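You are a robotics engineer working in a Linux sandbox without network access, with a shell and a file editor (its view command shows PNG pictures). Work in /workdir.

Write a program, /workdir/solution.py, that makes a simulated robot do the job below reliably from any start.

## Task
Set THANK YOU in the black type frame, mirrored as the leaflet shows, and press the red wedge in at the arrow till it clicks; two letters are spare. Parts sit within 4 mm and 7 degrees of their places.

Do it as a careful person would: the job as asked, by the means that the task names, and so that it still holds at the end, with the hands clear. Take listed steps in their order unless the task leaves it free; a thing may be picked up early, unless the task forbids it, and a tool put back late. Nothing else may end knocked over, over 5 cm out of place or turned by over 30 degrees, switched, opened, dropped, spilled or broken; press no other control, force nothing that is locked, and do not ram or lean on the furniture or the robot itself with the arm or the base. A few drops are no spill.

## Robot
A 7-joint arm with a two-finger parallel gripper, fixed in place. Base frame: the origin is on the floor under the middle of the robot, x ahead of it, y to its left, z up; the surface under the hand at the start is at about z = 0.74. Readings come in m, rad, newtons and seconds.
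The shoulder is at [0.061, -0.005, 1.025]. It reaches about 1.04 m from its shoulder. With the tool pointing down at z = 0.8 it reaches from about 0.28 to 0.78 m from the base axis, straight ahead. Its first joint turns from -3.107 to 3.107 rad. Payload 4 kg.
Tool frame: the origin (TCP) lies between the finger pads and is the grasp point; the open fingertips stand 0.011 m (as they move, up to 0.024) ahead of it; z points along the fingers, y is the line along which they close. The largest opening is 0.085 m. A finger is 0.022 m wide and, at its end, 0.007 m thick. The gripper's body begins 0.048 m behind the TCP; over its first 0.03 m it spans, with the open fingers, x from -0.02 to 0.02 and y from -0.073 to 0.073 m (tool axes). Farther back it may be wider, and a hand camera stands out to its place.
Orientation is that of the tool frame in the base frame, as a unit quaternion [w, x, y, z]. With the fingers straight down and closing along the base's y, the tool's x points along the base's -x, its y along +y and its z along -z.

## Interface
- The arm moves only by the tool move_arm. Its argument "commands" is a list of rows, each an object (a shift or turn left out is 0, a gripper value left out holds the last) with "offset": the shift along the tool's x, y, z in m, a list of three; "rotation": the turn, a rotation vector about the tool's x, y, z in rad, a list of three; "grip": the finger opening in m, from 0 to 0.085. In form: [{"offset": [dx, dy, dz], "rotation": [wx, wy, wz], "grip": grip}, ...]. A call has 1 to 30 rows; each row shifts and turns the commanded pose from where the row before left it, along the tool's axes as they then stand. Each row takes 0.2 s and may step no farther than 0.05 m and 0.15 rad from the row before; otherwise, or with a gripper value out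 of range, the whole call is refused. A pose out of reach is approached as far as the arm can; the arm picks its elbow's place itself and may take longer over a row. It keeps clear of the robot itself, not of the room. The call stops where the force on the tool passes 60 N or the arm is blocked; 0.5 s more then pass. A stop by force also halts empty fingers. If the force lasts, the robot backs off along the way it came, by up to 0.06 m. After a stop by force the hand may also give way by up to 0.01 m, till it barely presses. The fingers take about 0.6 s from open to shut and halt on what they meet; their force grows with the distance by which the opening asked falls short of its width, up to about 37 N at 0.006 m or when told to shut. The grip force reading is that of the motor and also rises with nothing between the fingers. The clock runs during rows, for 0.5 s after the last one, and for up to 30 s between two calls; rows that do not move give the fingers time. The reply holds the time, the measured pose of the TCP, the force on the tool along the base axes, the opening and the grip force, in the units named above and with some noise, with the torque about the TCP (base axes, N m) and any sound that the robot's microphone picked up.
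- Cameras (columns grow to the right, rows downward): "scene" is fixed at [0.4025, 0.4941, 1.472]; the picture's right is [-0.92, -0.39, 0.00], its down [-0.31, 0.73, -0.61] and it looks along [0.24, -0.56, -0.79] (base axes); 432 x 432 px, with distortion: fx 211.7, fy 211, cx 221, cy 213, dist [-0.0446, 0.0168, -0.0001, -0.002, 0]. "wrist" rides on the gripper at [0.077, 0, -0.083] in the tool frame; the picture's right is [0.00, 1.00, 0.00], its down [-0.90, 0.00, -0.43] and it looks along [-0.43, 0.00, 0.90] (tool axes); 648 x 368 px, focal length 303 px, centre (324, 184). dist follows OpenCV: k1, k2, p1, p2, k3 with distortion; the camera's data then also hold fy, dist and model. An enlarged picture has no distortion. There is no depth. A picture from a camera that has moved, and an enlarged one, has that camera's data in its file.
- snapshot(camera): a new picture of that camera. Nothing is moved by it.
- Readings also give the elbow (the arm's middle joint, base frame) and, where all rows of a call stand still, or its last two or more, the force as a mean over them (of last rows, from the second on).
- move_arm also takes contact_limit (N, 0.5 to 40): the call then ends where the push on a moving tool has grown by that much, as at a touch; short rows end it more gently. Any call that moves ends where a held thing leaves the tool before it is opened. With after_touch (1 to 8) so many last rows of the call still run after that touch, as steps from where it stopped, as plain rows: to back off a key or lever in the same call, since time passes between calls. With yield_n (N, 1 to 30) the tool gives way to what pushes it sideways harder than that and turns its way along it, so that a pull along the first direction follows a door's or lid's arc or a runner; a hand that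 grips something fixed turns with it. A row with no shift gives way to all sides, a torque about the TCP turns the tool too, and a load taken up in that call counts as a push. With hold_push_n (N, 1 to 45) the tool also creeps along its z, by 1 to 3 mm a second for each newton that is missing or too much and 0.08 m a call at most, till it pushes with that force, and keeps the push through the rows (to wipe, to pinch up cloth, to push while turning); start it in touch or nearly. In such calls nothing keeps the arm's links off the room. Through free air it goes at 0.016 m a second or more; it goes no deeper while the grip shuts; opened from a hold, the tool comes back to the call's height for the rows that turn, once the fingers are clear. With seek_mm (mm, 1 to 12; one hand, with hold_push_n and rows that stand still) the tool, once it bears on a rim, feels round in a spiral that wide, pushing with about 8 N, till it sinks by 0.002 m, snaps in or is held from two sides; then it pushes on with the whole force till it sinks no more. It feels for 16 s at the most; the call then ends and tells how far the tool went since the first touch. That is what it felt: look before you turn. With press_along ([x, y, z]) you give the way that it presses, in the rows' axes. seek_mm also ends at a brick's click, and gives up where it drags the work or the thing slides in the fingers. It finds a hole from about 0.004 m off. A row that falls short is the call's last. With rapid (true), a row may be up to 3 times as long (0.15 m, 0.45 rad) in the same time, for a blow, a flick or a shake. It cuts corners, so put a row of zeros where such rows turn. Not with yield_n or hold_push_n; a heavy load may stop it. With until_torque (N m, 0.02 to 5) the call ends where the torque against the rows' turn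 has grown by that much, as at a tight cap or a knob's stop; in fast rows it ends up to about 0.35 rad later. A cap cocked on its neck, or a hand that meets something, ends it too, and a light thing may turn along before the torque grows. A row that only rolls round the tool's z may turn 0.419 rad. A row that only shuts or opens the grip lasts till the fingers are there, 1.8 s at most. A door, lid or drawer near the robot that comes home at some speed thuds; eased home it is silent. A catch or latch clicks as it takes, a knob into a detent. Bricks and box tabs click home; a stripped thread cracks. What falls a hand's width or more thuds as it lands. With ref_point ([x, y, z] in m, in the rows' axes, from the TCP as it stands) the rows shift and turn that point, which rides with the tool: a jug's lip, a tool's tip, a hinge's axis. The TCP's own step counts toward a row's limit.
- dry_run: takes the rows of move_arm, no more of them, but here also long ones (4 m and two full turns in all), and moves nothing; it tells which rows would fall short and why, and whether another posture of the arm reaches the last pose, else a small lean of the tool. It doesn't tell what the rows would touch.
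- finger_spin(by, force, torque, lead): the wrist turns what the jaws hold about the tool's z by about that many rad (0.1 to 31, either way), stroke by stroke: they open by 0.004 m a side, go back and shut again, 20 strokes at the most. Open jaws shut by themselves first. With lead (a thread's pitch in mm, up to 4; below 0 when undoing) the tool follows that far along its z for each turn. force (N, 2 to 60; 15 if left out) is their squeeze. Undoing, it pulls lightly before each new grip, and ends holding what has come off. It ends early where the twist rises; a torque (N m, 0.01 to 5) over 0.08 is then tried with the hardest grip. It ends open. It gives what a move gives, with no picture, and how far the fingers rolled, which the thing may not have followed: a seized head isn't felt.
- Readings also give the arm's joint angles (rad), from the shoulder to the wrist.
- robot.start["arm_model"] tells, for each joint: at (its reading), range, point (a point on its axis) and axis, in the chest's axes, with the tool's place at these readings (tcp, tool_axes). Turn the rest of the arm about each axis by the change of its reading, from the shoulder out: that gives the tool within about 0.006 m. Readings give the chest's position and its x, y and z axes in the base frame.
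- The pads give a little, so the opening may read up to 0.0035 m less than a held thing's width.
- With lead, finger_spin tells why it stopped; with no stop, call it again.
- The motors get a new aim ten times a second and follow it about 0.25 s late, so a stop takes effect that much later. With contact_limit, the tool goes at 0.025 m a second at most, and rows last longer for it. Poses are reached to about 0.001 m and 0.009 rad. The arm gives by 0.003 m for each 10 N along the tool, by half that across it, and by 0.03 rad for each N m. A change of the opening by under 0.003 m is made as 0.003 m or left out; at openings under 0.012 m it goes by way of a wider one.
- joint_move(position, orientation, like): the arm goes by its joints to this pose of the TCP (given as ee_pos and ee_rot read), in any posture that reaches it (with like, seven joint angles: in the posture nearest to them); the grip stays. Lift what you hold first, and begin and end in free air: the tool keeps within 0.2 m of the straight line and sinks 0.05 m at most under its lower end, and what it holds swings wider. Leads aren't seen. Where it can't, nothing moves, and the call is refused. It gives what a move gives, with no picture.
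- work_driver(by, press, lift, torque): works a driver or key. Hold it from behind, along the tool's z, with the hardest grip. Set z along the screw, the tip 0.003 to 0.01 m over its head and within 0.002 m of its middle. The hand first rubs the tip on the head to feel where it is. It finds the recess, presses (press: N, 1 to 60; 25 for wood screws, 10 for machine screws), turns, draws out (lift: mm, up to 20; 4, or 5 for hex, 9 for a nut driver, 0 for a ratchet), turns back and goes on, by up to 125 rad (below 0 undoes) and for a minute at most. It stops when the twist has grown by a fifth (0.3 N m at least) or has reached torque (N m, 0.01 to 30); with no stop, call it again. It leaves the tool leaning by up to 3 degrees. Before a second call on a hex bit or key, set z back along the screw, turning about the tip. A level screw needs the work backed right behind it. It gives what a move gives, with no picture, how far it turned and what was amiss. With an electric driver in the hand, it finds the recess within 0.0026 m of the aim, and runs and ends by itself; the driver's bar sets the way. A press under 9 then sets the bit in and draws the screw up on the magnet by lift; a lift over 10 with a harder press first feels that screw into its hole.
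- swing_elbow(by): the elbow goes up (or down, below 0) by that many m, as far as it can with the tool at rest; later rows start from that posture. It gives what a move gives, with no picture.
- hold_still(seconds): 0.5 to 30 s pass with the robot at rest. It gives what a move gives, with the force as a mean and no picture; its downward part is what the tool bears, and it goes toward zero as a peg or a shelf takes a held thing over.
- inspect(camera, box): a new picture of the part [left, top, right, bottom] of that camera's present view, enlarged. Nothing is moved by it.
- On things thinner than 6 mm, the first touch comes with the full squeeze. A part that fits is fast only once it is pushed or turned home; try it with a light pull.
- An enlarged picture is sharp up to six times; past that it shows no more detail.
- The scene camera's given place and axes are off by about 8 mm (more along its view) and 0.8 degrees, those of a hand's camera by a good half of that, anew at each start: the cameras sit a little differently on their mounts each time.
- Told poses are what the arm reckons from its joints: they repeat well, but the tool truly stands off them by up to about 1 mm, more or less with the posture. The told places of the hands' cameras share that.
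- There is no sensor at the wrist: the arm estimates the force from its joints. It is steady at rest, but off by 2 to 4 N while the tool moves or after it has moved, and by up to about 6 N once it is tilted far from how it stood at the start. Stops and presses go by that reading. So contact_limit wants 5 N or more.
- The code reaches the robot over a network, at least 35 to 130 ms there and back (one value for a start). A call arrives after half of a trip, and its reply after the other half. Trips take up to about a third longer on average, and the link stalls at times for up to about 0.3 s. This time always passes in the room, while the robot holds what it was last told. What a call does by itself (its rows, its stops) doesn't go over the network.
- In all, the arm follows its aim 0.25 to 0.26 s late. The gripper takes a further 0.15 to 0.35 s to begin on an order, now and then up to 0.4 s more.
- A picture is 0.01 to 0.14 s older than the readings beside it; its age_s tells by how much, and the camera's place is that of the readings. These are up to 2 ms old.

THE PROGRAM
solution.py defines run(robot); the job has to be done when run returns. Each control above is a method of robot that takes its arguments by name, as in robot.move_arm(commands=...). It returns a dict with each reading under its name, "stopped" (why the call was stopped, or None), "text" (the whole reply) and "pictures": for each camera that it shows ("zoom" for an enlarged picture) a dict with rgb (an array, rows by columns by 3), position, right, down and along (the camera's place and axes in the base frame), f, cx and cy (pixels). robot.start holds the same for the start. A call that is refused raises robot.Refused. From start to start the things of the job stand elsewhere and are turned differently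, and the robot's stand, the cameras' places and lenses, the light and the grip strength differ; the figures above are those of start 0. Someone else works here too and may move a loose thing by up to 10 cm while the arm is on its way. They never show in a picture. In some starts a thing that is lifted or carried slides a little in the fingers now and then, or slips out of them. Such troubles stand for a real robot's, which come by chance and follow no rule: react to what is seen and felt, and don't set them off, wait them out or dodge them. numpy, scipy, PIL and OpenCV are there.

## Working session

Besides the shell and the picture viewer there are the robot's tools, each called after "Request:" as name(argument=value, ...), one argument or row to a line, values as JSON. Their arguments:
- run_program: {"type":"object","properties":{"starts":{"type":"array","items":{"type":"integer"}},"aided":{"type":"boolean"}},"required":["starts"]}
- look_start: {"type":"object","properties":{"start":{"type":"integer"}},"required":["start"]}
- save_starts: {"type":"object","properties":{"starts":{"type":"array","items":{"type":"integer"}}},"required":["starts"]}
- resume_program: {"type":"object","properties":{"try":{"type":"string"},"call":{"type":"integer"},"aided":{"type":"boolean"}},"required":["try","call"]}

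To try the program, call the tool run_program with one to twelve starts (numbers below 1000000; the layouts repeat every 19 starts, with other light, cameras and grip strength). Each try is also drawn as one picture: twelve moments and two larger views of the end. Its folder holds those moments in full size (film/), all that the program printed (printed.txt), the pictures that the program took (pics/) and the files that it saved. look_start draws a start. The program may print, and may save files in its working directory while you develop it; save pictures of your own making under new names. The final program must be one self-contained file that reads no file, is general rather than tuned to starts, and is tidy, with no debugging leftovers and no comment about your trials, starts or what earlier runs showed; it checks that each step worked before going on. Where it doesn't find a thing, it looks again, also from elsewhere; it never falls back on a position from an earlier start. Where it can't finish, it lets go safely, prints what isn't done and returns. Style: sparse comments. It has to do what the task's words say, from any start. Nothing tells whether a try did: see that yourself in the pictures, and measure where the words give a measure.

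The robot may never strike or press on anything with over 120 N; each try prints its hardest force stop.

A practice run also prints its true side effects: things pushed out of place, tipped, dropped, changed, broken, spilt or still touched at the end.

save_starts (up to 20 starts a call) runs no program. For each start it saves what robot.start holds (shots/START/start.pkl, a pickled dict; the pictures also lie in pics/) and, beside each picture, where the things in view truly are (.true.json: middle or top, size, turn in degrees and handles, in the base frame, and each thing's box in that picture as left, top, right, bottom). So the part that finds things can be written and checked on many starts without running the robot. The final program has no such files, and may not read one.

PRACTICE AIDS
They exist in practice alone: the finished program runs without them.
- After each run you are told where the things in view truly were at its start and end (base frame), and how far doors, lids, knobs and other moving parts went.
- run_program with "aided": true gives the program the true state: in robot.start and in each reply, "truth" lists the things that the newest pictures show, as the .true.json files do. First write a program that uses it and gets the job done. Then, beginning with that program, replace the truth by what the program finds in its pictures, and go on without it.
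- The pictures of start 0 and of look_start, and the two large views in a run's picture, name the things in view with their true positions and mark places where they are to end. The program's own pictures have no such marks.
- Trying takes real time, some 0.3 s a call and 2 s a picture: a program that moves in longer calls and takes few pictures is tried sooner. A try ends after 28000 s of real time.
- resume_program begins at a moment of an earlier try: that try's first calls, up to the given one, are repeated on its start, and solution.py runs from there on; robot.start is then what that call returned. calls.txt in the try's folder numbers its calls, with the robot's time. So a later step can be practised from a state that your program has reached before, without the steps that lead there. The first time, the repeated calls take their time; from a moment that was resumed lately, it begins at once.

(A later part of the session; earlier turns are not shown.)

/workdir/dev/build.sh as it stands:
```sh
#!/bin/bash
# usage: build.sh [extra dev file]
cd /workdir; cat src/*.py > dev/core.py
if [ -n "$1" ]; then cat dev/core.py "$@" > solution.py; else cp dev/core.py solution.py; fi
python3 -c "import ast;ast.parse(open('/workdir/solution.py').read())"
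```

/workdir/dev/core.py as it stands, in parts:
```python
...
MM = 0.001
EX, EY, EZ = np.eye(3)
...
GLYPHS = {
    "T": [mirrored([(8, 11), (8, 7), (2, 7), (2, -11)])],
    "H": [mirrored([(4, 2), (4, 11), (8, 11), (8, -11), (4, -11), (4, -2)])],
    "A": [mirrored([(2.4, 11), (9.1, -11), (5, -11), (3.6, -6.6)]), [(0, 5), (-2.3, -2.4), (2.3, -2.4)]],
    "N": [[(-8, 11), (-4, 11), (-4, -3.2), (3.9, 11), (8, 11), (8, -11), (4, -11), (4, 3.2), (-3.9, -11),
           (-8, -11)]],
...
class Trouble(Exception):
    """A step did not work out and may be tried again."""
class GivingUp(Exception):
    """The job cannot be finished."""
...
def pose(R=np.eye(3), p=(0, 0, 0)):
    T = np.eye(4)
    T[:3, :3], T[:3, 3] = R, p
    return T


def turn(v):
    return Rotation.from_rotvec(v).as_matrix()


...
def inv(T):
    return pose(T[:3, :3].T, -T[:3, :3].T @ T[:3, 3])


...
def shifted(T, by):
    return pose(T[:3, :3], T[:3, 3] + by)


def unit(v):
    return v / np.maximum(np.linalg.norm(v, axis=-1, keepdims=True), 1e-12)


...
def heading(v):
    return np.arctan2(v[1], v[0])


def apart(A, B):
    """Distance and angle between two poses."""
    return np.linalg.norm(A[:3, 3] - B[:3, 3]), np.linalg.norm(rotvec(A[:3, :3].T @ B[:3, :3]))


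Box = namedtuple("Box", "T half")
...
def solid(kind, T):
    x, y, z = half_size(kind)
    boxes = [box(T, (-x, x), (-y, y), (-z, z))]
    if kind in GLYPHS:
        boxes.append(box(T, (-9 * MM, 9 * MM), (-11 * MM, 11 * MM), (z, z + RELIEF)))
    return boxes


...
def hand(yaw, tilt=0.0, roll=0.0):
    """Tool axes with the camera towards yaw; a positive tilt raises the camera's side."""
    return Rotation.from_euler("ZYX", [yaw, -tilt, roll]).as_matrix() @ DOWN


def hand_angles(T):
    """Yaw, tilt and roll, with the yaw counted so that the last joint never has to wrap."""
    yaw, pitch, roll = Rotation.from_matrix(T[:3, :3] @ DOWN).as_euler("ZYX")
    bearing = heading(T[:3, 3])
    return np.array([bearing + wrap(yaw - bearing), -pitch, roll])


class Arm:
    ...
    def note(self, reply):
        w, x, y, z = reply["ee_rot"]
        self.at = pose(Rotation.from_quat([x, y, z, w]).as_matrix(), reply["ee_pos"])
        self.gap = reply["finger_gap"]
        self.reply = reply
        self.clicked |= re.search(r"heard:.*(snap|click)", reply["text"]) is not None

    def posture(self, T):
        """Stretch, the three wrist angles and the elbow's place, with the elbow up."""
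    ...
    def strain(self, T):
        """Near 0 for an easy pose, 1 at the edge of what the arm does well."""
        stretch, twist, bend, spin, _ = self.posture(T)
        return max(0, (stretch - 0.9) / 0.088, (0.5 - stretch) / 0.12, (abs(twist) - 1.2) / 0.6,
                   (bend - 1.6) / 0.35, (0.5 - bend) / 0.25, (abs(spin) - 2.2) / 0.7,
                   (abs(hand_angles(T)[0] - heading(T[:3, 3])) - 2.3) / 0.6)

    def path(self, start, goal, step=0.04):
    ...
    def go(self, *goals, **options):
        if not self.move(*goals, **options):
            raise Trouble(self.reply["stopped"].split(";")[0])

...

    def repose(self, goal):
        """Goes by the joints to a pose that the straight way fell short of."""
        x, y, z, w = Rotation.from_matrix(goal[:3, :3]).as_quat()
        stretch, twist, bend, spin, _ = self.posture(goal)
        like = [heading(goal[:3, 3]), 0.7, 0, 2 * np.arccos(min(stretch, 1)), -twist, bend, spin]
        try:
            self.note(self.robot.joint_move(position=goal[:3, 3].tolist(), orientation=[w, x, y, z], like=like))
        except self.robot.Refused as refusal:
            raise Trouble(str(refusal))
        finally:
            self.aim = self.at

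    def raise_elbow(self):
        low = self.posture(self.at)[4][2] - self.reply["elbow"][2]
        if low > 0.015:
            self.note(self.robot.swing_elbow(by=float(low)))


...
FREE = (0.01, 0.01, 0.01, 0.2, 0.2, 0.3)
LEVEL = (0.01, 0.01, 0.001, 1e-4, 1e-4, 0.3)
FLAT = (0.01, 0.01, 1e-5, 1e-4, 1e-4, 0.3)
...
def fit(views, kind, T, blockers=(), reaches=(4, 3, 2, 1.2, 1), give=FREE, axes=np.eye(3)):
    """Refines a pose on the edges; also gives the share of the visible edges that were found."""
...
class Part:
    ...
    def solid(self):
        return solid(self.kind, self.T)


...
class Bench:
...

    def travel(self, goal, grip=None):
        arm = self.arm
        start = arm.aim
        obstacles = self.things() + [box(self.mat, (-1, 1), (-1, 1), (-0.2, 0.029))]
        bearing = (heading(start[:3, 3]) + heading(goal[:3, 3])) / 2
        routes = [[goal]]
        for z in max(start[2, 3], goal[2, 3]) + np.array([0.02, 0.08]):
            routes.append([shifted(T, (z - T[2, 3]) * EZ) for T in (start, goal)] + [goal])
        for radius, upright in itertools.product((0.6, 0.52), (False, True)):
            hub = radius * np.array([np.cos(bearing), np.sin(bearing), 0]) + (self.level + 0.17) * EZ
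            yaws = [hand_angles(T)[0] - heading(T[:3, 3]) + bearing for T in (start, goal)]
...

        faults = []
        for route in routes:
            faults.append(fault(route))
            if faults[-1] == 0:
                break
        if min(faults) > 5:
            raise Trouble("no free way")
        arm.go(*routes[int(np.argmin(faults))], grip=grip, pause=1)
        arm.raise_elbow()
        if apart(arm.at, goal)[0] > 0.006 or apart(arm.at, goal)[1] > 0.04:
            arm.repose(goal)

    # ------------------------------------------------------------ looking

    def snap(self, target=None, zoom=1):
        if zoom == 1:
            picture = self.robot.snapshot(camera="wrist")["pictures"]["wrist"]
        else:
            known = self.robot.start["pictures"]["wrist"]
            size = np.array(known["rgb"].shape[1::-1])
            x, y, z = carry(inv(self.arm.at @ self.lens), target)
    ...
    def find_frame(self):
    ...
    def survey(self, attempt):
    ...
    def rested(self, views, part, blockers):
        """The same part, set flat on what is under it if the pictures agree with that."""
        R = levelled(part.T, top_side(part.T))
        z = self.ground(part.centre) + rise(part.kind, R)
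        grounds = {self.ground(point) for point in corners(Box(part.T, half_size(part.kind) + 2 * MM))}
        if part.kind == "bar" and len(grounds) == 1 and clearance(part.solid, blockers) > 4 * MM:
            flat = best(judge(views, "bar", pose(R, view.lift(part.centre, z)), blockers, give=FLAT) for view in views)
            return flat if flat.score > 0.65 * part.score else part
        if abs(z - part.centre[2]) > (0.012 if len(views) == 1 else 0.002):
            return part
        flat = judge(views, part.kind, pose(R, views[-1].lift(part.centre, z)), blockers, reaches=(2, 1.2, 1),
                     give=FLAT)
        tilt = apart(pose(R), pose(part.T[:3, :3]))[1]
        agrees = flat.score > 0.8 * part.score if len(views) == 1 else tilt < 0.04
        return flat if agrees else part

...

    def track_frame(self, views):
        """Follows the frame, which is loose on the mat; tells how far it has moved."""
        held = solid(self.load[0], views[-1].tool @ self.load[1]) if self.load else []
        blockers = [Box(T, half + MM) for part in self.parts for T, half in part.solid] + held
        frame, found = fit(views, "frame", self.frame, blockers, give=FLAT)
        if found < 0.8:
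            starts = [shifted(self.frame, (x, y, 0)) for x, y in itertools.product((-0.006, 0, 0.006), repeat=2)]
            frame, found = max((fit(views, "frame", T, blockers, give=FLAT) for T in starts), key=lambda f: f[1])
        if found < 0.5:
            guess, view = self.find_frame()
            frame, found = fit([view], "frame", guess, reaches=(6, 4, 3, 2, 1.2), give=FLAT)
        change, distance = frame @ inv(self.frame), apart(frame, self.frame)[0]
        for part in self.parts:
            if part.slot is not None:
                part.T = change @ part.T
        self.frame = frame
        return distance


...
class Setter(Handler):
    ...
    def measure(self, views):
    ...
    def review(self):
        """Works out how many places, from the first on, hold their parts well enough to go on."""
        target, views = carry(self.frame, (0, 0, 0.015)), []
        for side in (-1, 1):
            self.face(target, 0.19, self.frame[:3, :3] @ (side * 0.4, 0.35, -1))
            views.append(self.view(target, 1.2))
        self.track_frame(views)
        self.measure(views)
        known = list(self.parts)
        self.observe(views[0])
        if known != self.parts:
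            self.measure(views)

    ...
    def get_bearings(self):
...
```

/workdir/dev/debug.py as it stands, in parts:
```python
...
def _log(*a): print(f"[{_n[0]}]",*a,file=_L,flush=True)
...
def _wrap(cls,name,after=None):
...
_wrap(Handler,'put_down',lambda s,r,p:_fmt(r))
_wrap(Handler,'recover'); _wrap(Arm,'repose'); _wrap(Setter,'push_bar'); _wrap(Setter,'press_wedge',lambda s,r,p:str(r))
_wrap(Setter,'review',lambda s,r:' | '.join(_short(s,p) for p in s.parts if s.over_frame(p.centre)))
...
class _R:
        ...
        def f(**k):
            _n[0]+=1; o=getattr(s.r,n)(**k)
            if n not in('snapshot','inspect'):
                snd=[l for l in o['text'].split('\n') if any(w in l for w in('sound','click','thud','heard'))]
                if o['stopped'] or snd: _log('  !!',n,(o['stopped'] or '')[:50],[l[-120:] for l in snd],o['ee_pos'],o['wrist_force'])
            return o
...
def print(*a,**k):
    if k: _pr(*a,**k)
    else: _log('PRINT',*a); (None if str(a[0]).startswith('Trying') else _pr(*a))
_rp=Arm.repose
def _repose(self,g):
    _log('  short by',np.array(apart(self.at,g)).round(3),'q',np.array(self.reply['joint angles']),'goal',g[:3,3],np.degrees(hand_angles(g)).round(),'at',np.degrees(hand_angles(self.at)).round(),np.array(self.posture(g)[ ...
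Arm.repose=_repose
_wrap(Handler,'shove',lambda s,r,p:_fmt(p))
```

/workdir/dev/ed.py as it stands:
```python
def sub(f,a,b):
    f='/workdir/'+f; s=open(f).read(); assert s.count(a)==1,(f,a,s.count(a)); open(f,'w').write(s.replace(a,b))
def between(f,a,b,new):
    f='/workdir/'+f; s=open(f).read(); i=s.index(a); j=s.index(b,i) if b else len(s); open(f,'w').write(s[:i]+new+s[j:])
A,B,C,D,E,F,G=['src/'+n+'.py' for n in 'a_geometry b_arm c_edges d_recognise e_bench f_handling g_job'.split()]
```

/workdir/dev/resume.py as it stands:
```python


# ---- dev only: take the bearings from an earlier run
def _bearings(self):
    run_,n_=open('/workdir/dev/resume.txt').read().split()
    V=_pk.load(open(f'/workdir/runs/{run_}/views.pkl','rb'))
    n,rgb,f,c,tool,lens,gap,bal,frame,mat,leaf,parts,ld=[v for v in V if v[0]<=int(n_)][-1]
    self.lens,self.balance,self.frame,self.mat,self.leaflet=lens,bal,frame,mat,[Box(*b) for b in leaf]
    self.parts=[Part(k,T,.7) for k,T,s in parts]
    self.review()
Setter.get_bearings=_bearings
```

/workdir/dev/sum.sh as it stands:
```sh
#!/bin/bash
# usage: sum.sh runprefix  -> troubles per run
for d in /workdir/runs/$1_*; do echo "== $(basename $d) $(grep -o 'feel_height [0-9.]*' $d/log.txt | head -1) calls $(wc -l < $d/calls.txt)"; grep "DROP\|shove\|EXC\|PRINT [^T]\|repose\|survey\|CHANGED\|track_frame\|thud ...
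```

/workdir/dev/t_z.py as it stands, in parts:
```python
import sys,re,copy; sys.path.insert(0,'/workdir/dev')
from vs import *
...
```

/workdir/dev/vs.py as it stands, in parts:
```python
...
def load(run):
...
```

```bash
cd /workdir; python3 - <<'E'
import sys; sys.path.insert(0,'/workdir/dev')
from ed import *
sub(C,'LEVEL = (0.01, 0.01, 0.001,','LEVEL = (0.01, 0.01, 0.002,')
sub(G,'''        self.track_frame(views)
        self.measure(views)
''','''        self.track_frame(views)
        for view in views:
            self.anchor(view)
        self.measure(views)
''')
between(E,'    def track_frame(self, views):',None,'''    def fit_frame(self, views, start, **options):
        held = solid(self.load[0], views[-1].tool @ self.load[1]) if self.load else []
        blockers = [Box(T, half + MM) for part in self.parts for T, half in part.solid] + held
        return fit(views, "frame", start, blockers, **options)

    def anchor(self, view):
        """Takes the arm's error out of a view's place by the frame that it shows."""
        seen, found = self.fit_frame([view], self.frame, give=LEVEL)
        if found > 0.6:
            view.camera = self.frame @ inv(seen) @ view.camera

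    def track_frame(self, views):
        """Follows the frame, which is loose on the mat; tells how far it has moved."""
        frame, found = self.fit_frame(views, self.frame, give=FLAT)
        if found < 0.8:
            starts = [shifted(self.frame, (x, y, 0)) for x, y in itertools.product((-0.006, 0, 0.006), repeat=2)]
            frame, found = max((self.fit_frame(views, T, give=FLAT) for T in starts), key=lambda f: f[1])
        if found < 0.5 and self.fit_frame(views[-1:], frame, give=LEVEL)[1] < 0.5:
            guess, view = self.find_frame()
            frame, found = fit([view], "frame", guess, reaches=(6, 4, 3, 2, 1.2), give=FLAT)
        change, distance = frame @ inv(self.frame), apart(frame, self.frame)[0]
        for part in self.parts:
            if part.slot is not None:
                part.T = change @ part.T
        self.frame = frame
        return distance

''')
sub(A,'''    if kind in GLYPHS:
        boxes.append''','''    if kind not in ("bar", "wedge"):
        boxes.append''')
sub(E,'(0.012 if len(views) == 1 else 0.002)','(0.012 if len(views) == 1 else 0.004)')
E
grep -v "tip \[" runs/016_start16/log.txt | awk -F'[][]' '$2>=455 && $2<=570' | grep -v "recover\|PRINT Try" | cut -c1-230
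cat > dev/exp.py <<'E'


def _set_all(self):
    print(self.robot.start['arm_model']['range'], self.arm.lengths)
    self.get_bearings()
    for a in (1,2,3,1): self.survey(a)
    raise GivingUp('exp')
Setter.set_all=_set_all
_nt=Arm.note
def _note(self,r):
    _nt(self,r); _log('q',np.array(r['joint angles']),'tcp',self.at[:3,3],np.degrees(hand_angles(self.at)).round(),'elb',np.array(r['elbow']),self.posture(self.at)[4])
Arm.note=_note
E
dev/build.sh dev/debug.py dev/exp.py
```

```text
[458] take bar@[ 500.31 -264.96  758.02] top[0 0 1] yaw158 tilt0 s0.67 ang [-22.   0.  -0.] w14 o25 gap14.0 strain0.00 (0.3s)
[460] DROP bar [ 29.97 -56.22  69.54]
[462]   EXC fill Trouble('practice drop') [ 0.03 -0.67  0.24] [-2.0, -1.8, 0.1]
[469] review K | N | A | H | T | ba d(-0.4 1.5 0.0) a0 s0.84 | he | U | O | Y | he (4.5s)
[479] examine None [ 0.79 -0.3   0.75] -> None nv3 (19.5s)
[495] survey wedge0.81 V0.80 E0.82 K0.62 N0.56 A0.57 H0.59 T0.65 bar0.84 heart0.65 U0.62 O0.63 Y0.64 heart0.79 bar0.98 suspects [(0.19, [0.44, -0.01]), (0.34, [0.79, -0.34])] (6.4s)
[504] examine bar [ 0.55 -0.17  0.77] -> bar@[ 554.68 -165.33  773.77] top[0 0 1] yaw104 tilt0 s0.66 nv3 (5.5s)
[513] take bar@[ 554.72 -165.32  774.01] top[0 0 1] yaw104 tilt0 s0.66 ang [-76.   0.   0.] w14 o25 gap14.0 strain0.00 (0.2s)
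[531] review K | N | A | H | T | ba | he | U | O | Y | he | ba d(-0.4 -11.9 -0.0) a0 s0.89 (4.9s)
[538] push_bar  (0.0s)
[544] review K | N | A | H | T | ba | he | U | O | Y | he | ba (4.3s)
[553] examine wedge [ 0.47 -0.03  0.76] -> wedge@[465.37 -33.81 757.02] top[0 1 0] yaw154 tilt0 s0.76 nv3 (7.3s)
[562] take wedge@[465.28 -33.79 757.02] top[0 1 0] yaw154 tilt0 s0.76 ang [ 64. -37.  -0.] w56 o67 gap56.0 strain0.00 (0.3s)
[565]   short by [0.02 0.09] q [ 3.06 -1.32  1.95  1.49  1.57  2.05 -2.77] goal [0.57 0.03 0.81] [-90.  53.   0.] at [-86.  50.   0.] [ 0.79 -0.78  1.39 -2.5 ]
[566]   EXC repose Trouble('it found no way there; nothing moved')
[570]   short by [0.02 0.09] q [ 3.06 -1.33  1.96  1.48  1.57  2.05 -2.77] goal [0.57 0.03 0.81] [-90.  53.   0.] at [-86.  50.   0.] [ 0.79 -0.78  1.39 -2.5 ]
```

Request:
run_program(
  starts=[16],
  aided=true,
)

```text
start 16: the program ran to its end; ended at 179 s after 91 calls; force stops 0; side effects: none; picture: runs/017_start16/film.png
truly, at the start (base frame, m): letter t type block middle [0.677, -0.014, 0.762], turned -2.0 degrees; letter h type block middle [0.749, -0.002, 0.762], turned -58.0 degrees; letter a type block middle [0.753, -0.433, 0.762], turned -129.0 degrees; letter n type block middle [0.733, 0.104, 0.762], turned 4.0 degrees; letter k type block middle [0.728, -0.285, 0.762], turned 164.0 degrees; heart type block middle [0.664, -0.347, 0.762], turned 172.0 degrees; letter y type block middle [0.731, -0.108, 0.762], turned 140.0 degrees; letter o type block middle [0.708, -0.494, 0.762], turned -92.0 degrees; letter u type block middle [0.587, 0.241, 0.762], turned 72.0 degrees; heart type block middle [0.747, 0.052, 0.762], turned 164.0 degrees; spacing bar middle [0.476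, 0.111, 0.758], turned 148.0 degrees; spacing bar middle [0.5, -0.265, 0.758], turned 158.0 degrees; red locking wedge middle [0.465, -0.034, 0.757], turned 155.0 degrees; black type frame middle [0.615, -0.135, 0.758], turned -90.0 degrees; green project board middle [0.615, -0.135, 0.745], turned -90.0 degrees; letter v type block middle [0.68, -0.28, 0.762], turned -85.0 degrees
truly, at the end (base frame, m): letter t type block middle [0.677, -0.014, 0.762], turned -2.0 degrees; letter h type block middle [0.749, -0.002, 0.762], turned -58.0 degrees; letter a type block middle [0.753, -0.433, 0.762], turned -129.0 degrees; letter n type block middle [0.733, 0.104, 0.762], turned 4.0 degrees; letter k type block middle [0.728, -0.285, 0.762], turned 164.0 degrees; heart type block middle [0.664, -0.347, 0.762], turned 172.0 degrees; letter y type block middle [0.731, -0.108, 0.762], turned 140.0 degrees; letter o type block middle [0.708, -0.494, 0.762], turned -92.0 degrees; letter u type block middle [0.587, 0.241, 0.762], turned 72.0 degrees; heart type block middle [0.747, 0.052, 0.762], turned 164.0 degrees; spacing bar middle [0.476, 0.111, 0.758], turned 148.0 degrees; spacing bar middle [0.5, -0.265, 0.758], turned 158.0 degrees; red locking wedge middle [0.465, -0.034, 0.757], turned 155.0 degrees; pack of backing boards middle [0.55, 0.555, 0.749], turned -2.0 degrees
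[[-3.05433, 3.05433], [-2.19911, 2.19911], [-3.05433, 3.05433], [0.03491, 2.53073], [-3.05433, 3.05433], [-2.04204, 2.04204], [-3.05433, 3.05433]] [0.42 0.31 0.31]
Stopping: exp
Not set: K, N, A, H, T, bar, heart, U, O, Y, heart, bar, wedge
The wedge has not clicked in.
```

```bash
cd /workdir; cut -c1-170 runs/017_start16/log.txt
```

```text
[0] q [ 0.07  0.52  0.71  1.43 -0.34  1.32 -2.48] tcp [ 0.52 -0.17  1.  ] [-180.   -0.    0.] elb [0.27 0.01 1.39] [ 0.23 -0.07  1.4 ]
[0] PRINT [[-3.05433, 3.05433], [-2.19911, 2.19911], [-3.05433, 3.05433], [0.03491, 2.53073], [-3.05433, 3.05433], [-2.04204, 2.04204], [-3.05433, 3.05433]] [0.42 0.31 0.
[1] q [ 0.34  0.97  0.55  0.73 -0.13  1.84 -2.35] tcp [0.61 0.02 0.96] [-138.   26.    0.] elb [0.39 0.11 1.26] [0.4  0.06 1.27]
[3] q [-0.02  0.85  0.4   1.37 -0.36  0.99 -1.91] tcp [ 0.61 -0.13  0.82] [-138.   -0.    0.] elb [ 0.38 -0.01  1.3 ] [ 0.36 -0.07  1.31]
[4]   !! move_arm stopped in row 11: the force on the tool changed b [] [0.6119, -0.1303, 0.7788] [-1.0, -1.2, 2.5]
[4] q [-0.03  0.91  0.39  1.4  -0.38  0.91 -1.89] tcp [ 0.61 -0.13  0.78] [-138.    0.    0.] elb [ 0.39 -0.01  1.28] [ 0.38 -0.08  1.29]
[5] q [-0.03  0.91  0.39  1.4  -0.38  0.91 -1.89] tcp [ 0.61 -0.13  0.78] [-138.   -0.    0.] elb [ 0.39 -0.01  1.28] [ 0.38 -0.08  1.29]
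[6] q [-0.01  0.85  0.41  1.37 -0.36  0.99 -1.91] tcp [ 0.61 -0.13  0.82] [-138.   -0.    0.] elb [ 0.38 -0.01  1.3 ] [ 0.36 -0.07  1.31]
[6] feel_height 754.92 (0.0s)
[7] q [-0.11  0.79  0.27  1.33 -0.22  1.04 -1.37] tcp [ 0.61 -0.14  0.85] [-102.   -0.    0.] elb [ 0.36 -0.04  1.32] [ 0.35 -0.08  1.32]
[9] q [ 0.47  1.06  0.61  1.16  0.15  1.24 -1.93] tcp [ 0.62 -0.07  0.84] [-102.   40.    0.] elb [0.39 0.16 1.23] [0.41 0.07 1.25]
[10] q [ 0.34  1.01  0.31  1.15  0.4   1.28 -2.09] tcp [ 0.62 -0.07  0.84] [-102.   40.    0.] elb [0.4  0.11 1.25] [0.41 0.07 1.25]
[12] q [-0.29  0.72 -0.45  1.38  0.37  1.03 -0.45] tcp [ 0.63 -0.02  0.9 ] [-12.   6.   0.] elb [ 0.32 -0.08  1.34] [ 0.32 -0.01  1.36]
[14] q [-0.64  0.83 -0.46  1.16  0.36  1.13 -0.02] tcp [ 0.63 -0.24  0.9 ] [-12.   6.   0.] elb [ 0.3  -0.19  1.31] [ 0.33 -0.12  1.33]
[15] q [-0.5   0.79 -0.17  1.16  0.12  1.1   0.13] tcp [ 0.63 -0.24  0.9 ] [-12.   6.   0.] elb [ 0.32 -0.15  1.32] [ 0.33 -0.12  1.33]
[17] q [-1.    1.2  -0.9   1.07  0.15  1.29  1.78] tcp [ 0.6  -0.19  0.84] [78. 40. -0.] elb [ 0.26 -0.33  1.18] [ 0.34 -0.22  1.25]
[18] q [-1.    1.2  -0.89  1.07  0.14  1.29  1.78] tcp [ 0.6  -0.19  0.84] [78. 40. -0.] elb [ 0.26 -0.33  1.18] [ 0.34 -0.22  1.25]
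[20] q [-0.5   0.86 -0.56  1.31  0.47  1.1   1.25] tcp [ 0.61 -0.12  0.85] [78.  0. -0.] elb [ 0.34 -0.16  1.3 ] [ 0.35 -0.07  1.32]
[21] q [-0.34  0.8  -0.23  1.32  0.18  1.04  1.45] tcp [ 0.61 -0.12  0.85] [78.  0. -0.] elb [ 0.34 -0.11  1.32] [ 0.35 -0.07  1.32]
[22] calibrate frame [ 615.2  -134.76  754.92] yaw -89.95 lens [ 0.41 -4.45  5.66] bal [1.05 1.   0.97] (0.7s)
[23] q [-0.2   0.89 -0.46  0.98 -0.09  1.22  1.37] tcp [0.7  0.13 0.95] [82. 26. -0.] elb [ 0.38 -0.07  1.29] [ 0.37 -0.01  1.31]
[25] q [-0.59  1.04 -0.43  0.64 -0.08  1.55  1.66] tcp [ 0.69 -0.17  0.95] [75. 26.  0.] elb [ 0.36 -0.21  1.24] [ 0.38 -0.16  1.25]
[27] q [-0.83  0.93 -0.16  0.81 -0.22  1.09  0.86] tcp [ 0.66 -0.44  0.95] [ 2. 26.  0.] elb [ 0.29 -0.25  1.28] [ 0.3  -0.24  1.28]
[29] q [-1.27  0.64 -0.28  1.42 -0.32  0.96  1.37] tcp [ 0.43 -0.45  0.95] [ 8. 26.  0.] elb [ 0.13 -0.24  1.36] [ 0.17 -0.22  1.37]
[31] q [-0.91  0.13 -0.39  2.22 -0.43  0.45  0.91] tcp [ 0.43 -0.14  0.95] [ 1. 26.  0.] elb [ 0.09 -0.05  1.44] [ 0.1  -0.03  1.44]
[33] q [ 0.5   0.13 -0.08  2.2   0.55  0.47 -0.99] tcp [0.43 0.16 0.95] [ 2. 26.  0.] elb [0.11 0.02 1.44] [0.11 0.03 1.44]
[34] map_bench mat [ 615.2  -134.76  749.92] yaw -90.00 leaf [ 797.89   53.22  740.79  801.38 -382.77  740.79] (1.7s)
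[34] survey U0.86 N0.78 heart0.82 H0.80 wedge0.80 T0.82 V0.79 Y0.75 K0.80 heart0.85 O0.80 A0.76 bar0.91 E0.81 bar0.88 suspects [(0.15, [0.79, -0.18])] (10.0s)
[35] q [ 1.35  0.65  0.61  2.03  1.28  0.48 -2.33] tcp [0.53 0.25 0.91] [-16.  52.   0.] elb [0.12 0.25 1.36] [0.2  0.18 1.37]
[36] q [ 1.18  0.61  0.36  2.03  1.38  0.62 -2.4 ] tcp [0.53 0.25 0.91] [-16.  52.   0.] elb [0.16 0.22 1.37] [0.2  0.18 1.37]
[38] q [-1.46  0.87 -1.13  2.02  0.21  0.23  0.93] tcp [ 0.54 -0.16  0.91] [24. 46.  0.] elb [ 0.09 -0.32  1.3 ] [ 0.22 -0.15  1.39]
[39] q [-1.56  0.96 -1.17  2.05  0.24  0.16  0.98] tcp [ 0.54 -0.19  0.91] [22. 51.  0.] elb [ 0.05 -0.34  1.27] [ 0.21 -0.17  1.38]
[40] q [-1.02  0.59 -0.25  2.07 -1.42  0.7   2.46] tcp [ 0.54 -0.19  0.91] [22. 51.  0.] elb [ 0.18 -0.2   1.38] [ 0.21 -0.17  1.38]
[42] q [-1.16  0.8  -0.03  1.53 -1.27  0.79  2.03] tcp [ 0.53 -0.49  0.91] [-3. 52.  0.] elb [ 0.18 -0.28  1.32] [ 0.19 -0.28  1.32]
[44] q [-1.56  0.76  0.04  1.62 -1.07  1.15  2.29] tcp [ 0.3  -0.5   0.91] [ 1. 52.  0.] elb [ 0.06 -0.29  1.33] [ 0.06 -0.29  1.33]
[46] q [-1.45  0.53 -0.06  2.19 -0.9   1.1   2.69] tcp [ 0.32 -0.2   0.91] [33. 51. -0.] elb [ 0.08 -0.21  1.39] [ 0.1  -0.21  1.39]
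[48] q [ 0.5   0.62  0.57  1.49 -0.3   1.09 -0.89] tcp [0.57 0.06 0.92] [-57.   4.   0.] elb [0.28 0.11 1.36] [0.29 0.03 1.38]
[49] q [ 1.74  0.56  0.32  2.13  0.86  0.99 -2.52] tcp [0.31 0.27 0.91] [-23.  52.   0.] elb [0.03 0.22 1.38] [0.07 0.22 1.38]
[50] survey U0.86 N0.78 heart0.82 H0.80 wedge0.80 T0.82 V0.79 Y0.75 K0.80 heart0.85 O0.80 A0.76 bar0.91 E0.81 bar0.91 suspects [(0.18, [0.44, -0.01]), (0.18, [0.44, 0.16]
[51] q [ 0.26  0.9   0.25  0.8  -0.2   1.46 -1.64] tcp [0.69 0.11 0.94] [-90.  -0.   0.] elb [0.38 0.08 1.29] [0.38 0.05 1.29]
[53] q [-0.21  0.94  0.28  0.71 -0.23  1.51 -1.3 ] tcp [ 0.68 -0.19  0.94] [-97.  -0.   0.] elb [ 0.39 -0.08  1.27] [ 0.38 -0.1   1.28]
[55] q [-0.53  1.03  0.18  0.54 -0.08  1.29 -0.25] tcp [ 0.69 -0.44  0.95] [-49.  17.  -0.] elb [ 0.37 -0.19  1.24] [ 0.36 -0.2   1.25]
[57] q [-0.79  0.86  0.28  0.87 -0.22  1.43 -0.65] tcp [ 0.46 -0.49  0.94] [-95.  -0.   0.] elb [ 0.28 -0.23  1.3 ] [ 0.26 -0.25  1.3 ]
[59] q [-0.27  0.43  0.24  1.67 -0.12  1.06 -0.94] tcp [ 0.47 -0.19  0.94] [-85.  -0.   0.] elb [ 0.23 -0.05  1.41] [ 0.22 -0.08  1.41]
[61] q [ 0.33  0.37  0.09  1.75 -0.04  1.02 -1.69] tcp [0.47 0.11 0.94] [-84.   0.   0.] elb [0.21 0.04 1.42] [0.21 0.04 1.42]
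[62] survey U0.86 N0.78 heart0.82 H0.80 wedge0.80 T0.82 V0.79 Y0.75 K0.80 heart0.85 O0.80 A0.76 bar0.91 E0.81 bar0.91 suspects [(0.13, [0.79, -0.18]), (0.28, [0.79, -0.34
[63] q [ 0.28  0.99 -0.54  0.69  0.45  1.54  0.92] tcp [0.65 0.28 0.94] [88.  0. -0.] elb [0.4  0.09 1.26] [0.37 0.14 1.27]
[65] q [-0.41  0.83 -0.6   1.05  0.44  1.37  1.47] tcp [ 0.65 -0.08  0.94] [91.  0. -0.] elb [ 0.34 -0.13  1.31] [ 0.35 -0.04  1.33]
[66] q [-0.25  0.77 -0.23  1.05  0.16  1.33  1.64] tcp [ 0.65 -0.08  0.94] [91.  0. -0.] elb [ 0.34 -0.08  1.33] [ 0.35 -0.04  1.33]
[68] q [-0.63  1.05 -0.2   0.52  0.28  1.49  2.27] tcp [ 0.63 -0.42  0.93] [100.  -8.  -0.] elb [ 0.35 -0.22  1.23] [ 0.36 -0.2   1.24]
[70] q [-1.01  0.72 -0.24  1.16  0.16  1.28  2.3 ] tcp [ 0.42 -0.44  0.94] [87.  0.  0.] elb [ 0.2  -0.24  1.34] [ 0.23 -0.21  1.35]
[72] q [-0.51  0.3  -0.36  1.88  0.13  0.98  1.58] tcp [ 0.42 -0.08  0.94] [85. -0.  0.] elb [ 0.16 -0.07  1.43] [ 0.17 -0.03  1.43]
[74] q [ 0.31  0.48 -0.51  1.65  0.26  1.08  0.79] tcp [0.41 0.28 0.94] [97.  0. -0.] elb [0.24 0.05 1.4 ] [0.2  0.1  1.41]
[75] survey U0.86 N0.78 heart0.82 H0.80 wedge0.80 T0.82 V0.79 Y0.75 K0.80 heart0.85 O0.80 A0.76 bar0.91 E0.81 bar0.91 suspects [(0.17, [0.44, 0.16])] (5.5s)
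[76] q [ 0.14  0.85 -0.69  1.04  0.51  1.4   2.01] tcp [0.6  0.25 0.94] [157.  -0.  -0.] elb [0.37 0.04 1.31] [0.32 0.12 1.33]
[77] q [ 0.29  0.78 -0.31  1.06  0.23  1.33  2.17] tcp [0.6  0.25 0.94] [157.   0.  -0.] elb [0.34 0.08 1.33] [0.32 0.12 1.33]
[79] q [-1.11  0.61 -0.39  2.06 -1.39  0.62  2.44] tcp [ 0.54 -0.19  0.91] [22. 52.  0.] elb [ 0.16 -0.22  1.37] [ 0.21 -0.17  1.38]
[81] q [-1.22  0.81 -0.13  1.51 -1.2   0.74  2.  ] tcp [ 0.53 -0.5   0.91] [-3. 52.  0.] elb [ 0.16 -0.29  1.31] [ 0.19 -0.28  1.32]
[83] q [-1.62  0.77 -0.06  1.61 -1.01  1.1   2.24] tcp [ 0.3  -0.5   0.91] [ 1. 51.  0.] elb [ 0.04 -0.29  1.33] [ 0.06 -0.29  1.33]
[85] q [-1.56  0.54 -0.2   2.17 -0.85  1.05  2.62] tcp [ 0.32 -0.21  0.91] [33. 52.  1.] elb [ 0.06 -0.22  1.39] [ 0.1  -0.21  1.39]
[87] q [ 0.46  0.61  0.5   1.5  -0.25  1.07 -0.92] tcp [0.57 0.06 0.92] [-57.   4.   0.] elb [0.28 0.1  1.37] [0.29 0.03 1.38]
[88] q [ 1.74  0.55  0.31  2.13  0.87  0.99 -2.54] tcp [0.31 0.26 0.91] [-24.  52.   1.] elb [0.03 0.22 1.38] [0.07 0.21 1.38]
[89] survey U0.86 N0.78 heart0.82 H0.80 wedge0.80 T0.82 V0.79 Y0.75 K0.80 heart0.85 O0.80 A0.76 bar0.91 E0.81 bar0.91 suspects [(0.18, [0.44, 0.16]), (0.2, [0.44, -0.01])
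[89] PRINT Stopping: exp
[90] q [ 1.74  0.55  0.31  2.13  0.87  0.99 -2.53] tcp [0.31 0.27 0.91] [-24.  51.   0.] elb [0.03 0.22 1.38] [0.07 0.21 1.38]
[91] q [ 1.74  0.55  0.31  2.13  0.87  0.99 -2.53] tcp [0.31 0.27 0.91] [-24.  51.   0.] elb [0.03 0.22 1.38] [0.07 0.21 1.38]
[91] recover  (0.0s)
[91] PRINT Not set: K, N, A, H, T, bar, heart, U, O, Y, heart, bar, wedge
[91] PRINT The wedge has not clicked in.
```

```bash
cd /workdir; python3 - <<'E'
import sys; sys.path.insert(0,'/workdir/dev')
from ed import *
between(B,'    def repose(self, goal):','    def raise_elbow','''    def flipped(self):
        """Whether the shoulder has gone over backwards, which soon leads to the first joint's limit."""
        return abs(self.reply["joint angles"][0] - heading(self.at[:3, 3])) > 2.2 or self.reply["joint angles"][1] < 0

    def unwind(self):
        """Goes high up, where the joints can safely return to their usual posture."""
        bearing = heading(self.at[:3, 3])
        high = pose(hand(bearing), self.shoulder + turn(bearing * EZ) @ (0.34, 0, 0.08))
        self.go(shifted(self.aim, 0.1 * EZ), high)
        self.raise_elbow()
        x, y, z, w = Rotation.from_matrix(high[:3, :3]).as_quat()
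        stretch, twist, bend, spin, _ = self.posture(high)
        like = [bearing, 0.1, 0, 2 * np.arccos(stretch), -twist, bend, spin]
        try:
            self.note(self.robot.joint_move(position=high[:3, 3].tolist(), orientation=[w, x, y, z], like=like))
        except self.robot.Refused as refusal:
            raise Trouble(str(refusal))
        finally:
            self.aim = self.at

''')
sub(B,'''        stretch, twist, bend, spin, _ = self.posture(T)
        return max(0, (stretch - 0.9) / 0.088, (0.5 - stretch) / 0.12, (abs(twist) - 1.2) / 0.6,
                   (bend - 1.6) / 0.35, (0.5 - bend) / 0.25, (abs(spin) - 2.2) / 0.7,
''','''        stretch, twist, bend, spin, elbow = self.posture(T)
        forward = (elbow - self.shoulder)[:2] @ unit(T[:2, 3])
        return max(0, (stretch - 0.9) / 0.088, (0.5 - stretch) / 0.12, (abs(twist) - 1.2) / 0.6,
                   (bend - 1.6) / 0.35, (0.5 - bend) / 0.25, (abs(spin) - 2.2) / 0.7, (0.16 - forward) / 0.11,
''')
sub(E,'''    def travel(self, goal, grip=None):
        arm = self.arm
''','''    def route(self, goal):
        """Poses that lead to the goal clear of everything and with little strain."""
        arm = self.arm
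''')
between(E,'        arm.go(*routes[int(np.argmin(faults))]','    # ------------------------------------------------------------ looking','''        return routes[int(np.argmin(faults))]

    def travel(self, goal, grip=None):
        arm = self.arm
        for _ in range(2):
            arm.go(*self.route(goal), grip=grip, pause=1)
            arm.raise_elbow()
            off, angle = apart(arm.at, goal)
            if off < 0.006 and angle < 0.04 and not arm.flipped():
                return
            arm.unwind()
        raise Trouble("the arm falls short")

''')
s=open('dev/debug.py').read()
s=s.replace("_wrap(Arm,'repose'); ","")
i=s.index('_rp=Arm.repose'); j=s.index('Arm.repose=_repose')
s=s[:i]+'''_rp=Arm.unwind
def _unwind(self):
    g=self.aim; _log('  short by',np.array(apart(self.at,g)).round(3),'q',np.array(self.reply['joint angles']),'goal',g[:3,3],np.degrees(hand_angles(g)).round(),'at',np.degrees(hand_angles(self.at)).round(),np.array(self.posture(g)[:4])); _rp(self); _log('  unwound',np.array(self.reply['joint angles']),self.at[:3,3])
Arm.unwind=_unwind'''+s[j+len('Arm.repose=_repose'):]
open('dev/debug.py','w').write(s)
E
sed -i 's/repose/unwound/' dev/sum.sh; echo "016_start16 553" > dev/resume.txt; dev/build.sh dev/debug.py dev/resume.py; sed -n 548,566p runs/016_start16/calls.txt | tr '\n' ';'
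```

```text
548 950.3 s move_arm;549 952.7 s swing_elbow;550 952.8 s inspect;551 957.2 s move_arm;552 959.3 s swing_elbow;553 959.4 s inspect;554 969.1 s move_arm;555 970.3 s swing_elbow;556 970.4 s inspect;557 971.6 s move_arm;558 972.4 s move_arm;559 973.1 s move_arm;560 974.5 s move_arm;561 976.7 s move_arm;562 977.8 s move_arm;563 984.6 s move_arm;564 985.6 s move_arm;565 986.5 s swing_elbow;566 987.5 s move_arm;
```

Request:
resume_program(
  try="016_start16",
  call=553,
  aided=true,
)

```text
start 16: the program crashed; ended at 999 s after 8 calls; force stops 0; side effects: none; picture: runs/018_start16/film.png
truly, at the start (base frame, m): letter t type block middle [0.677, -0.014, 0.762], turned -2.0 degrees; letter h type block middle [0.749, -0.002, 0.762], turned -58.0 degrees; letter a type block middle [0.753, -0.433, 0.762], turned -129.0 degrees; letter n type block middle [0.733, 0.104, 0.762], turned 4.0 degrees; letter k type block middle [0.728, -0.285, 0.762], turned 164.0 degrees; heart type block middle [0.664, -0.347, 0.762], turned 172.0 degrees; letter y type block middle [0.731, -0.108, 0.762], turned 140.0 degrees; letter o type block middle [0.708, -0.494, 0.762], turned -92.0 degrees; letter u type block middle [0.587, 0.241, 0.762], turned 72.0 degrees; heart type block middle [0.747, 0.052, 0.762], turned 164.0 degrees; spacing bar middle [0.476, 0.111, 0.758], turned 148.0 degrees; spacing bar middle [0.5, -0.265, 0.758], turned 158.0 degrees; red locking wedge middle [0.465, -0.034, 0.757], turned 155.0 degrees; black type frame middle [0.615, -0.135, 0.758], turned -90.0 degrees; green project board middle [0.615, -0.135, 0.745], turned -90.0 degrees; letter v type block middle [0.68, -0.28, 0.762], turned -85.0 degrees
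truly, at the end (base frame, m): letter k type block middle [0.652, -0.086, 0.767], turned -90.0 degrees; heart type block middle [0.608, -0.086, 0.767], turned -90.0 degrees; spacing bar middle [0.63, -0.134, 0.763], turned 90.0 degrees; spacing bar middle [0.586, -0.134, 0.763], turned 90.0 degrees; red locking wedge middle [0.465, -0.034, 0.757], turned 155.0 degrees; black type frame middle [0.615, -0.135, 0.758], turned -90.0 degrees; green project board middle [0.615, -0.135, 0.745], turned -90.0 degrees
Traceback (most recent call last):
  File "solution.py", line 1673, in run
    try: _run(_R(robot))
         ~~~~^^^^^^^^^^^
  File "solution.py", line 1592, in run
    setter.set_all()
    ~~~~~~~~~~~~~~^^
  File "solution.py", line 1560, in set_all
    self.get_bearings()
    ~~~~~~~~~~~~~~~~~^^
  File "solution.py", line 1694, in _bearings
    self.review()
    ~~~~~~~~~~~^^
  File "solution.py", line 1614, in g
    try: r=f(self,*a,**k)
           ~^^^^^^^^^^^^^
  File "solution.py", line 1502, in review
    self.face(target, 0.19, self.frame[:3, :3] @ (side * 0.4, 0.35, -1))
    ~~~~~~~~~^^^^^^^^^^^^^^^^^^^^^^^^^^^^^^^^^^^^^^^^^^^^^^^^^^^^^^^^^^^
  File "solution.py", line 851, in face
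    return self.travel(T, grip=None if self.load else 0.085)
           ~~~~~~~~~~~^^^^^^^^^^^^^^^^^^^^^^^^^^^^^^^^^^^^^^
  File "solution.py", line 808, in travel
    raise Trouble("the arm falls short")
<run_path>.Trouble: the arm falls short
```

```bash
cd /workdir; grep -v "tip \[" runs/018_start16/log.txt | cut -c1-220
```

```text
[2]   short by [0. 0.] q [ 2.21 -0.98  2.98  1.46 -0.82  1.15  2.33] goal [ 0.58 -0.2   0.83] [56. 52. -0.] at [56. 51.  0.] [0.75 0.97 1.19 2.39]
[4]   unwound [ 2.01 -0.07  2.36  1.62  0.05  1.47  0.02] [ 0.38 -0.11  1.1 ]
[6]   short by [0. 0.] q [ 2.19 -0.98  2.95  1.46 -0.8   1.13  2.33] goal [ 0.58 -0.2   0.83] [56. 52. -0.] at [57. 52. -0.] [0.75 0.97 1.19 2.39]
[8]   unwound [ 2.08 -0.06  2.43  1.62  0.04  1.47  0.03] [ 0.38 -0.11  1.11]
[8]   EXC review Trouble('the arm falls short') [0. 0. 0.] [-1.6, 0.0, 0.7]
```

```bash
cd /workdir; cat > dev/exp.py <<'E'


def _set_all(self):
    arm=self.arm
    def jm(T,like):
        x, y, z, w = Rotation.from_matrix(T[:3, :3]).as_quat()
        try:
            arm.note(self.robot.joint_move(position=T[:3, 3].tolist(), orientation=[w, x, y, z], like=like)); _log('like',np.array(like),arm.reply['text'][:300])
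        except self.robot.Refused as e: _log('refused',e)
        arm.aim=arm.at
    bearing = heading(arm.at[:3, 3])
    def at(r,z): return pose(hand(bearing), arm.shoulder + turn(bearing * EZ) @ (r, 0, z))
    def like(T):
        stretch, twist, bend, spin, el = arm.posture(T); e=el-arm.shoulder
        return [bearing, float(np.arctan2(np.linalg.norm(e[:2]),e[2])), 0, 2 * np.arccos(stretch), -twist, bend, spin]
    arm.go(shifted(arm.aim,.1*EZ),at(.34,.08)); arm.raise_elbow()
    for T in (at(.34,.08),at(.45,0),at(.5,-.05)):
        jm(T,like(T))
    raise GivingUp('exp')
Setter.set_all=_set_all
Setter.recover=lambda s:None
_nt=Arm.note
def _note(self,r):
    _nt(self,r); _log('q',np.array(r['joint angles']),'tcp',self.at[:3,3],np.degrees(hand_angles(self.at)).round(),'elb',np.array(r['elbow']),self.posture(self.at)[4])
Arm.note=_note
E
dev/build.sh dev/debug.py dev/exp.py
```

```text
(no output)
```

Request:
resume_program(
  try="016_start16",
  call=553,
  aided=true,
)

```text
start 16: the program ran to its end; ended at 979 s after 4 calls; force stops 0; side effects: none; picture: runs/019_start16/film.png
truly, at the start (base frame, m): letter t type block middle [0.677, -0.014, 0.762], turned -2.0 degrees; letter h type block middle [0.749, -0.002, 0.762], turned -58.0 degrees; letter a type block middle [0.753, -0.433, 0.762], turned -129.0 degrees; letter n type block middle [0.733, 0.104, 0.762], turned 4.0 degrees; letter k type block middle [0.728, -0.285, 0.762], turned 164.0 degrees; heart type block middle [0.664, -0.347, 0.762], turned 172.0 degrees; letter y type block middle [0.731, -0.108, 0.762], turned 140.0 degrees; letter o type block middle [0.708, -0.494, 0.762], turned -92.0 degrees; letter u type block middle [0.587, 0.241, 0.762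], turned 72.0 degrees; heart type block middle [0.747, 0.052, 0.762], turned 164.0 degrees; spacing bar middle [0.476, 0.111, 0.758], turned 148.0 degrees; spacing bar middle [0.5, -0.265, 0.758], turned 158.0 degrees; red locking wedge middle [0.465, -0.034, 0.757], turned 155.0 degrees; black type frame middle [0.615, -0.135, 0.758], turned -90.0 degrees; green project board middle [0.615, -0.135, 0.745], turned -90.0 degrees; letter v type block middle [0.68, -0.28, 0.762], turned -85.0 degrees
truly, at the end (base frame, m): letter t type block middle [0.652, -0.182, 0.767], turned -90.0 degrees; letter h type block middle [0.652, -0.158, 0.767], turned -90.0 degrees; letter a type block middle [0.652, -0.134, 0.767], turned -90.0 degrees; letter n type block middle [0.652, -0.11, 0.767], turned 90.0 degrees; letter k type block middle [0.652, -0.086, 0.767], turned -90.0 degrees; heart type block middle [0.608, -0.183, 0.767], turned -90.0 degrees; letter y type block middle [0.608, -0.158, 0.767], turned -90.0 degrees; letter o type block middle [0.608, -0.134, 0.767], turned 90.0 degrees; letter u type block middle [0.608, -0.11, 0.767], turned -90.0 degrees; heart type block middle [0.608, -0.086, 0.767], turned -90.0 degrees; spacing bar middle [0.63, -0.134, 0.763], turned 90.0 degrees; spacing bar middle [0.586, -0.134, 0.763], turned 90.0 degrees; red locking wedge middle [0.465, -0.034, 0.757], turned 155.0 degrees; black type frame middle [0.615, -0.135, 0.758], turned -90.0 degrees; green project board middle [0.615, -0.135, 0.745], turned -90.0 degrees; letter v type block middle [0.68, -0.28, 0.762], turned -85.0 degrees
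Stopping: exp
Not set: K, N, A, H, T, bar, heart, U, O, Y, heart, bar, wedge
The wedge has not clicked in.
```

```bash
cd /workdir; cut -c1-260 runs/019_start16/log.txt
```

```text
[0] q [ 2.8  -0.44  2.7   2.08  0.52  0.62  1.85] tcp [ 0.45 -0.01  0.86] [133.  -9.  -0.] elb [ 0.23 -0.04  1.41] [0.23 0.01 1.41]
[1] q [ 2.41 -0.06  2.47  1.62  0.04  1.47  0.03] tcp [ 0.4  -0.01  1.11] [-2.  0. -0.] elb [ 0.09 -0.    1.45] [ 0.09 -0.01  1.44]
[2] q [ 2.36 -0.07  2.42  1.62  0.04  1.48  0.02] tcp [ 0.4  -0.02  1.1 ] [-2. -0. -0.] elb [ 0.09 -0.    1.45] [ 0.09 -0.01  1.44]
[2] like [-0.03  0.06  0.    1.58 -0.    1.47  0.  ] time: 971.2
ee_pos: [0.4004, -0.0154, 1.105]
ee_rot: [0.001, 1.0, -0.016, -0.001]
wrist_force: [-1.5, 0.0, -0.5]
torque: [-0.04, -0.19, 0.12]
finger_gap: 0.0851
grasp_force: 0.0
joint angles: [2.358, -0.065, 2.417, 1.62, 0.044, 1.475, 0.024]
elbow: [0.0881, -0.0042, 1.4451]
chest position: [-0.0001,
[3] q [-0.04  0.36  0.01  1.48  0.    1.3   0.02] tcp [ 0.51 -0.02  1.02] [-1. -0. -0.] elb [ 0.21 -0.01  1.42] [ 0.21 -0.01  1.42]
[3] like [-0.03  0.36  0.    1.47  0.    1.3  -0.  ] time: 978.1
ee_pos: [0.5103, -0.0183, 1.0247]
ee_rot: [0.002, 1.0, -0.013, -0.002]
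wrist_force: [-1.2, 1.2, 0.1]
torque: [-0.32, -0.25, 0.08]
finger_gap: 0.0851
grasp_force: 0.1
joint angles: [-0.035, 0.363, 0.009, 1.478, 0.0, 1.304, 0.017]
elbow: [0.2089, -0.0111, 1.4179]
chest position: [-0.0001, 
[4] q [-0.04  0.51  0.01  1.41 -0.01  1.22  0.02] tcp [ 0.56 -0.02  0.97] [-1. -0. -0.] elb [ 0.27 -0.01  1.39] [ 0.27 -0.01  1.39]
[4] like [-0.03  0.51  0.    1.4   0.    1.22  0.  ] time: 979.2
ee_pos: [0.5606, -0.0196, 0.974]
ee_rot: [0.0, 1.0, -0.013, -0.002]
wrist_force: [-0.2, -0.1, 0.0]
torque: [-0.12, -0.02, 0.0]
finger_gap: 0.0851
grasp_force: 0.0
joint angles: [-0.035, 0.513, 0.01, 1.407, -0.005, 1.223, 0.019]
elbow: [0.266, -0.012, 1.3911]
chest position: [-0.0001, -0.
[4] PRINT Stopping: exp
[4] PRINT Not set: K, N, A, H, T, bar, heart, U, O, Y, heart, bar, wedge
[4] PRINT The wedge has not clicked in.
```

```bash
cd /workdir; python3 - <<'E'
import sys; sys.path.insert(0,'/workdir/dev')
from ed import *
between(B,'    def unwind(self):','    def raise_elbow','''    def unwind(self):
        """Goes high up, from where the joints can safely return to their usual posture."""
        bearing = heading(self.at[:3, 3])
        high, *lower = (pose(hand(bearing), self.shoulder + turn(bearing * EZ) @ (ahead, 0, up))
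                        for ahead, up in ((0.34, 0.08), (0.45, 0), (0.5, -0.05)))
        self.go(shifted(self.aim, 0.1 * EZ), high)
        for T in lower:
            x, y, z, w = Rotation.from_matrix(T[:3, :3]).as_quat()
            stretch, twist, bend, spin, _ = self.posture(T)
            like = [bearing, 0.4, 0, 2 * np.arccos(stretch), -twist, bend, spin]
            with contextlib.suppress(self.robot.Refused):
                self.note(self.robot.joint_move(position=T[:3, 3].tolist(), orientation=[w, x, y, z], like=like))
                self.aim = self.at
                if not self.flipped():
                    return

''')
E
dev/build.sh dev/debug.py dev/resume.py
```

```text
(no output)
```

Request:
resume_program(
  try="016_start16",
  call=553,
  aided=true,
)

```text
start 16: the program crashed; ended at 984 s after 6 calls; force stops 0; side effects: none; picture: runs/020_start16/film.png
truly, at the start (base frame, m): letter t type block middle [0.677, -0.014, 0.762], turned -2.0 degrees; letter h type block middle [0.749, -0.002, 0.762], turned -58.0 degrees; letter a type block middle [0.753, -0.433, 0.762], turned -129.0 degrees; letter n type block middle [0.733, 0.104, 0.762], turned 4.0 degrees; letter k type block middle [0.728, -0.285, 0.762], turned 164.0 degrees; heart type block middle [0.664, -0.347, 0.762], turned 172.0 degrees; letter y type block middle [0.731, -0.108, 0.762], turned 140.0 degrees; letter o type block middle [0.708, -0.494, 0.762], turned -92.0 degrees; letter u type block middle [0.587, 0.241, 0.762], turned 72.0 degrees; heart type block middle [0.747, 0.052, 0.762], turned 164.0 degrees; spacing bar middle [0.476, 0.111, 0.758], turned 148.0 degrees; spacing bar middle [0.5, -0.265, 0.758], turned 158.0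 degrees; red locking wedge middle [0.465, -0.034, 0.757], turned 155.0 degrees; black type frame middle [0.615, -0.135, 0.758], turned -90.0 degrees; green project board middle [0.615, -0.135, 0.745], turned -90.0 degrees; letter v type block middle [0.68, -0.28, 0.762], turned -85.0 degrees
truly, at the end (base frame, m): letter t type block middle [0.652, -0.182, 0.767], turned -90.0 degrees; letter h type block middle [0.652, -0.158, 0.767], turned -90.0 degrees; letter a type block middle [0.652, -0.134, 0.767], turned -90.0 degrees; letter n type block middle [0.652, -0.11, 0.767], turned 90.0 degrees; letter k type block middle [0.652, -0.086, 0.767], turned -90.0 degrees; heart type block middle [0.608, -0.183, 0.767], turned -90.0 degrees; letter y type block middle [0.608, -0.158, 0.767], turned -90.0 degrees; letter o type block middle [0.608, -0.134, 0.767], turned 90.0 degrees; letter u type block middle [0.608, -0.11, 0.767], turned -90.0 degrees; heart type block middle [0.608, -0.086, 0.767], turned -90.0 degrees; spacing bar middle [0.63, -0.134, 0.763], turned 90.0 degrees; spacing bar middle [0.586, -0.134, 0.763], turned 90.0 degrees; red locking wedge middle [0.465, -0.034, 0.757], turned 155.0 degrees; black type frame middle [0.615, -0.135, 0.758], turned -90.0 degrees; green project board middle [0.615, -0.135, 0.745], turned -90.0 degrees; letter v type block middle [0.68, -0.28, 0.762], turned -85.0 degrees
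Traceback (most recent call last):
  File "solution.py", line 1673, in run
    try: _run(_R(robot))
         ~~~~^^^^^^^^^^^
  File "solution.py", line 1592, in run
    setter.set_all()
    ~~~~~~~~~~~~~~^^
  File "solution.py", line 1560, in set_all
    self.get_bearings()
    ~~~~~~~~~~~~~~~~~^^
  File "solution.py", line 1694, in _bearings
    self.review()
    ~~~~~~~~~~~^^
  File "solution.py", line 1614, in g
    try: r=f(self,*a,**k)
           ~^^^^^^^^^^^^^
  File "solution.py", line 1503, in review
    views.append(self.view(target, 1.2))
                 ~~~~~~~~~^^^^^^^^^^^^^
  File "solution.py", line 833, in view
    return self.develop(*self.snap(target, zoom))
                         ~~~~~~~~~^^^^^^^^^^^^^^
  File "solution.py", line 816, in snap
    known = self.robot.start["pictures"]["wrist"]
            ~~~~~~~~~~~~~~~~~~~~~~~~~~~~^^^^^^^^^
KeyError: 'wrist'
```

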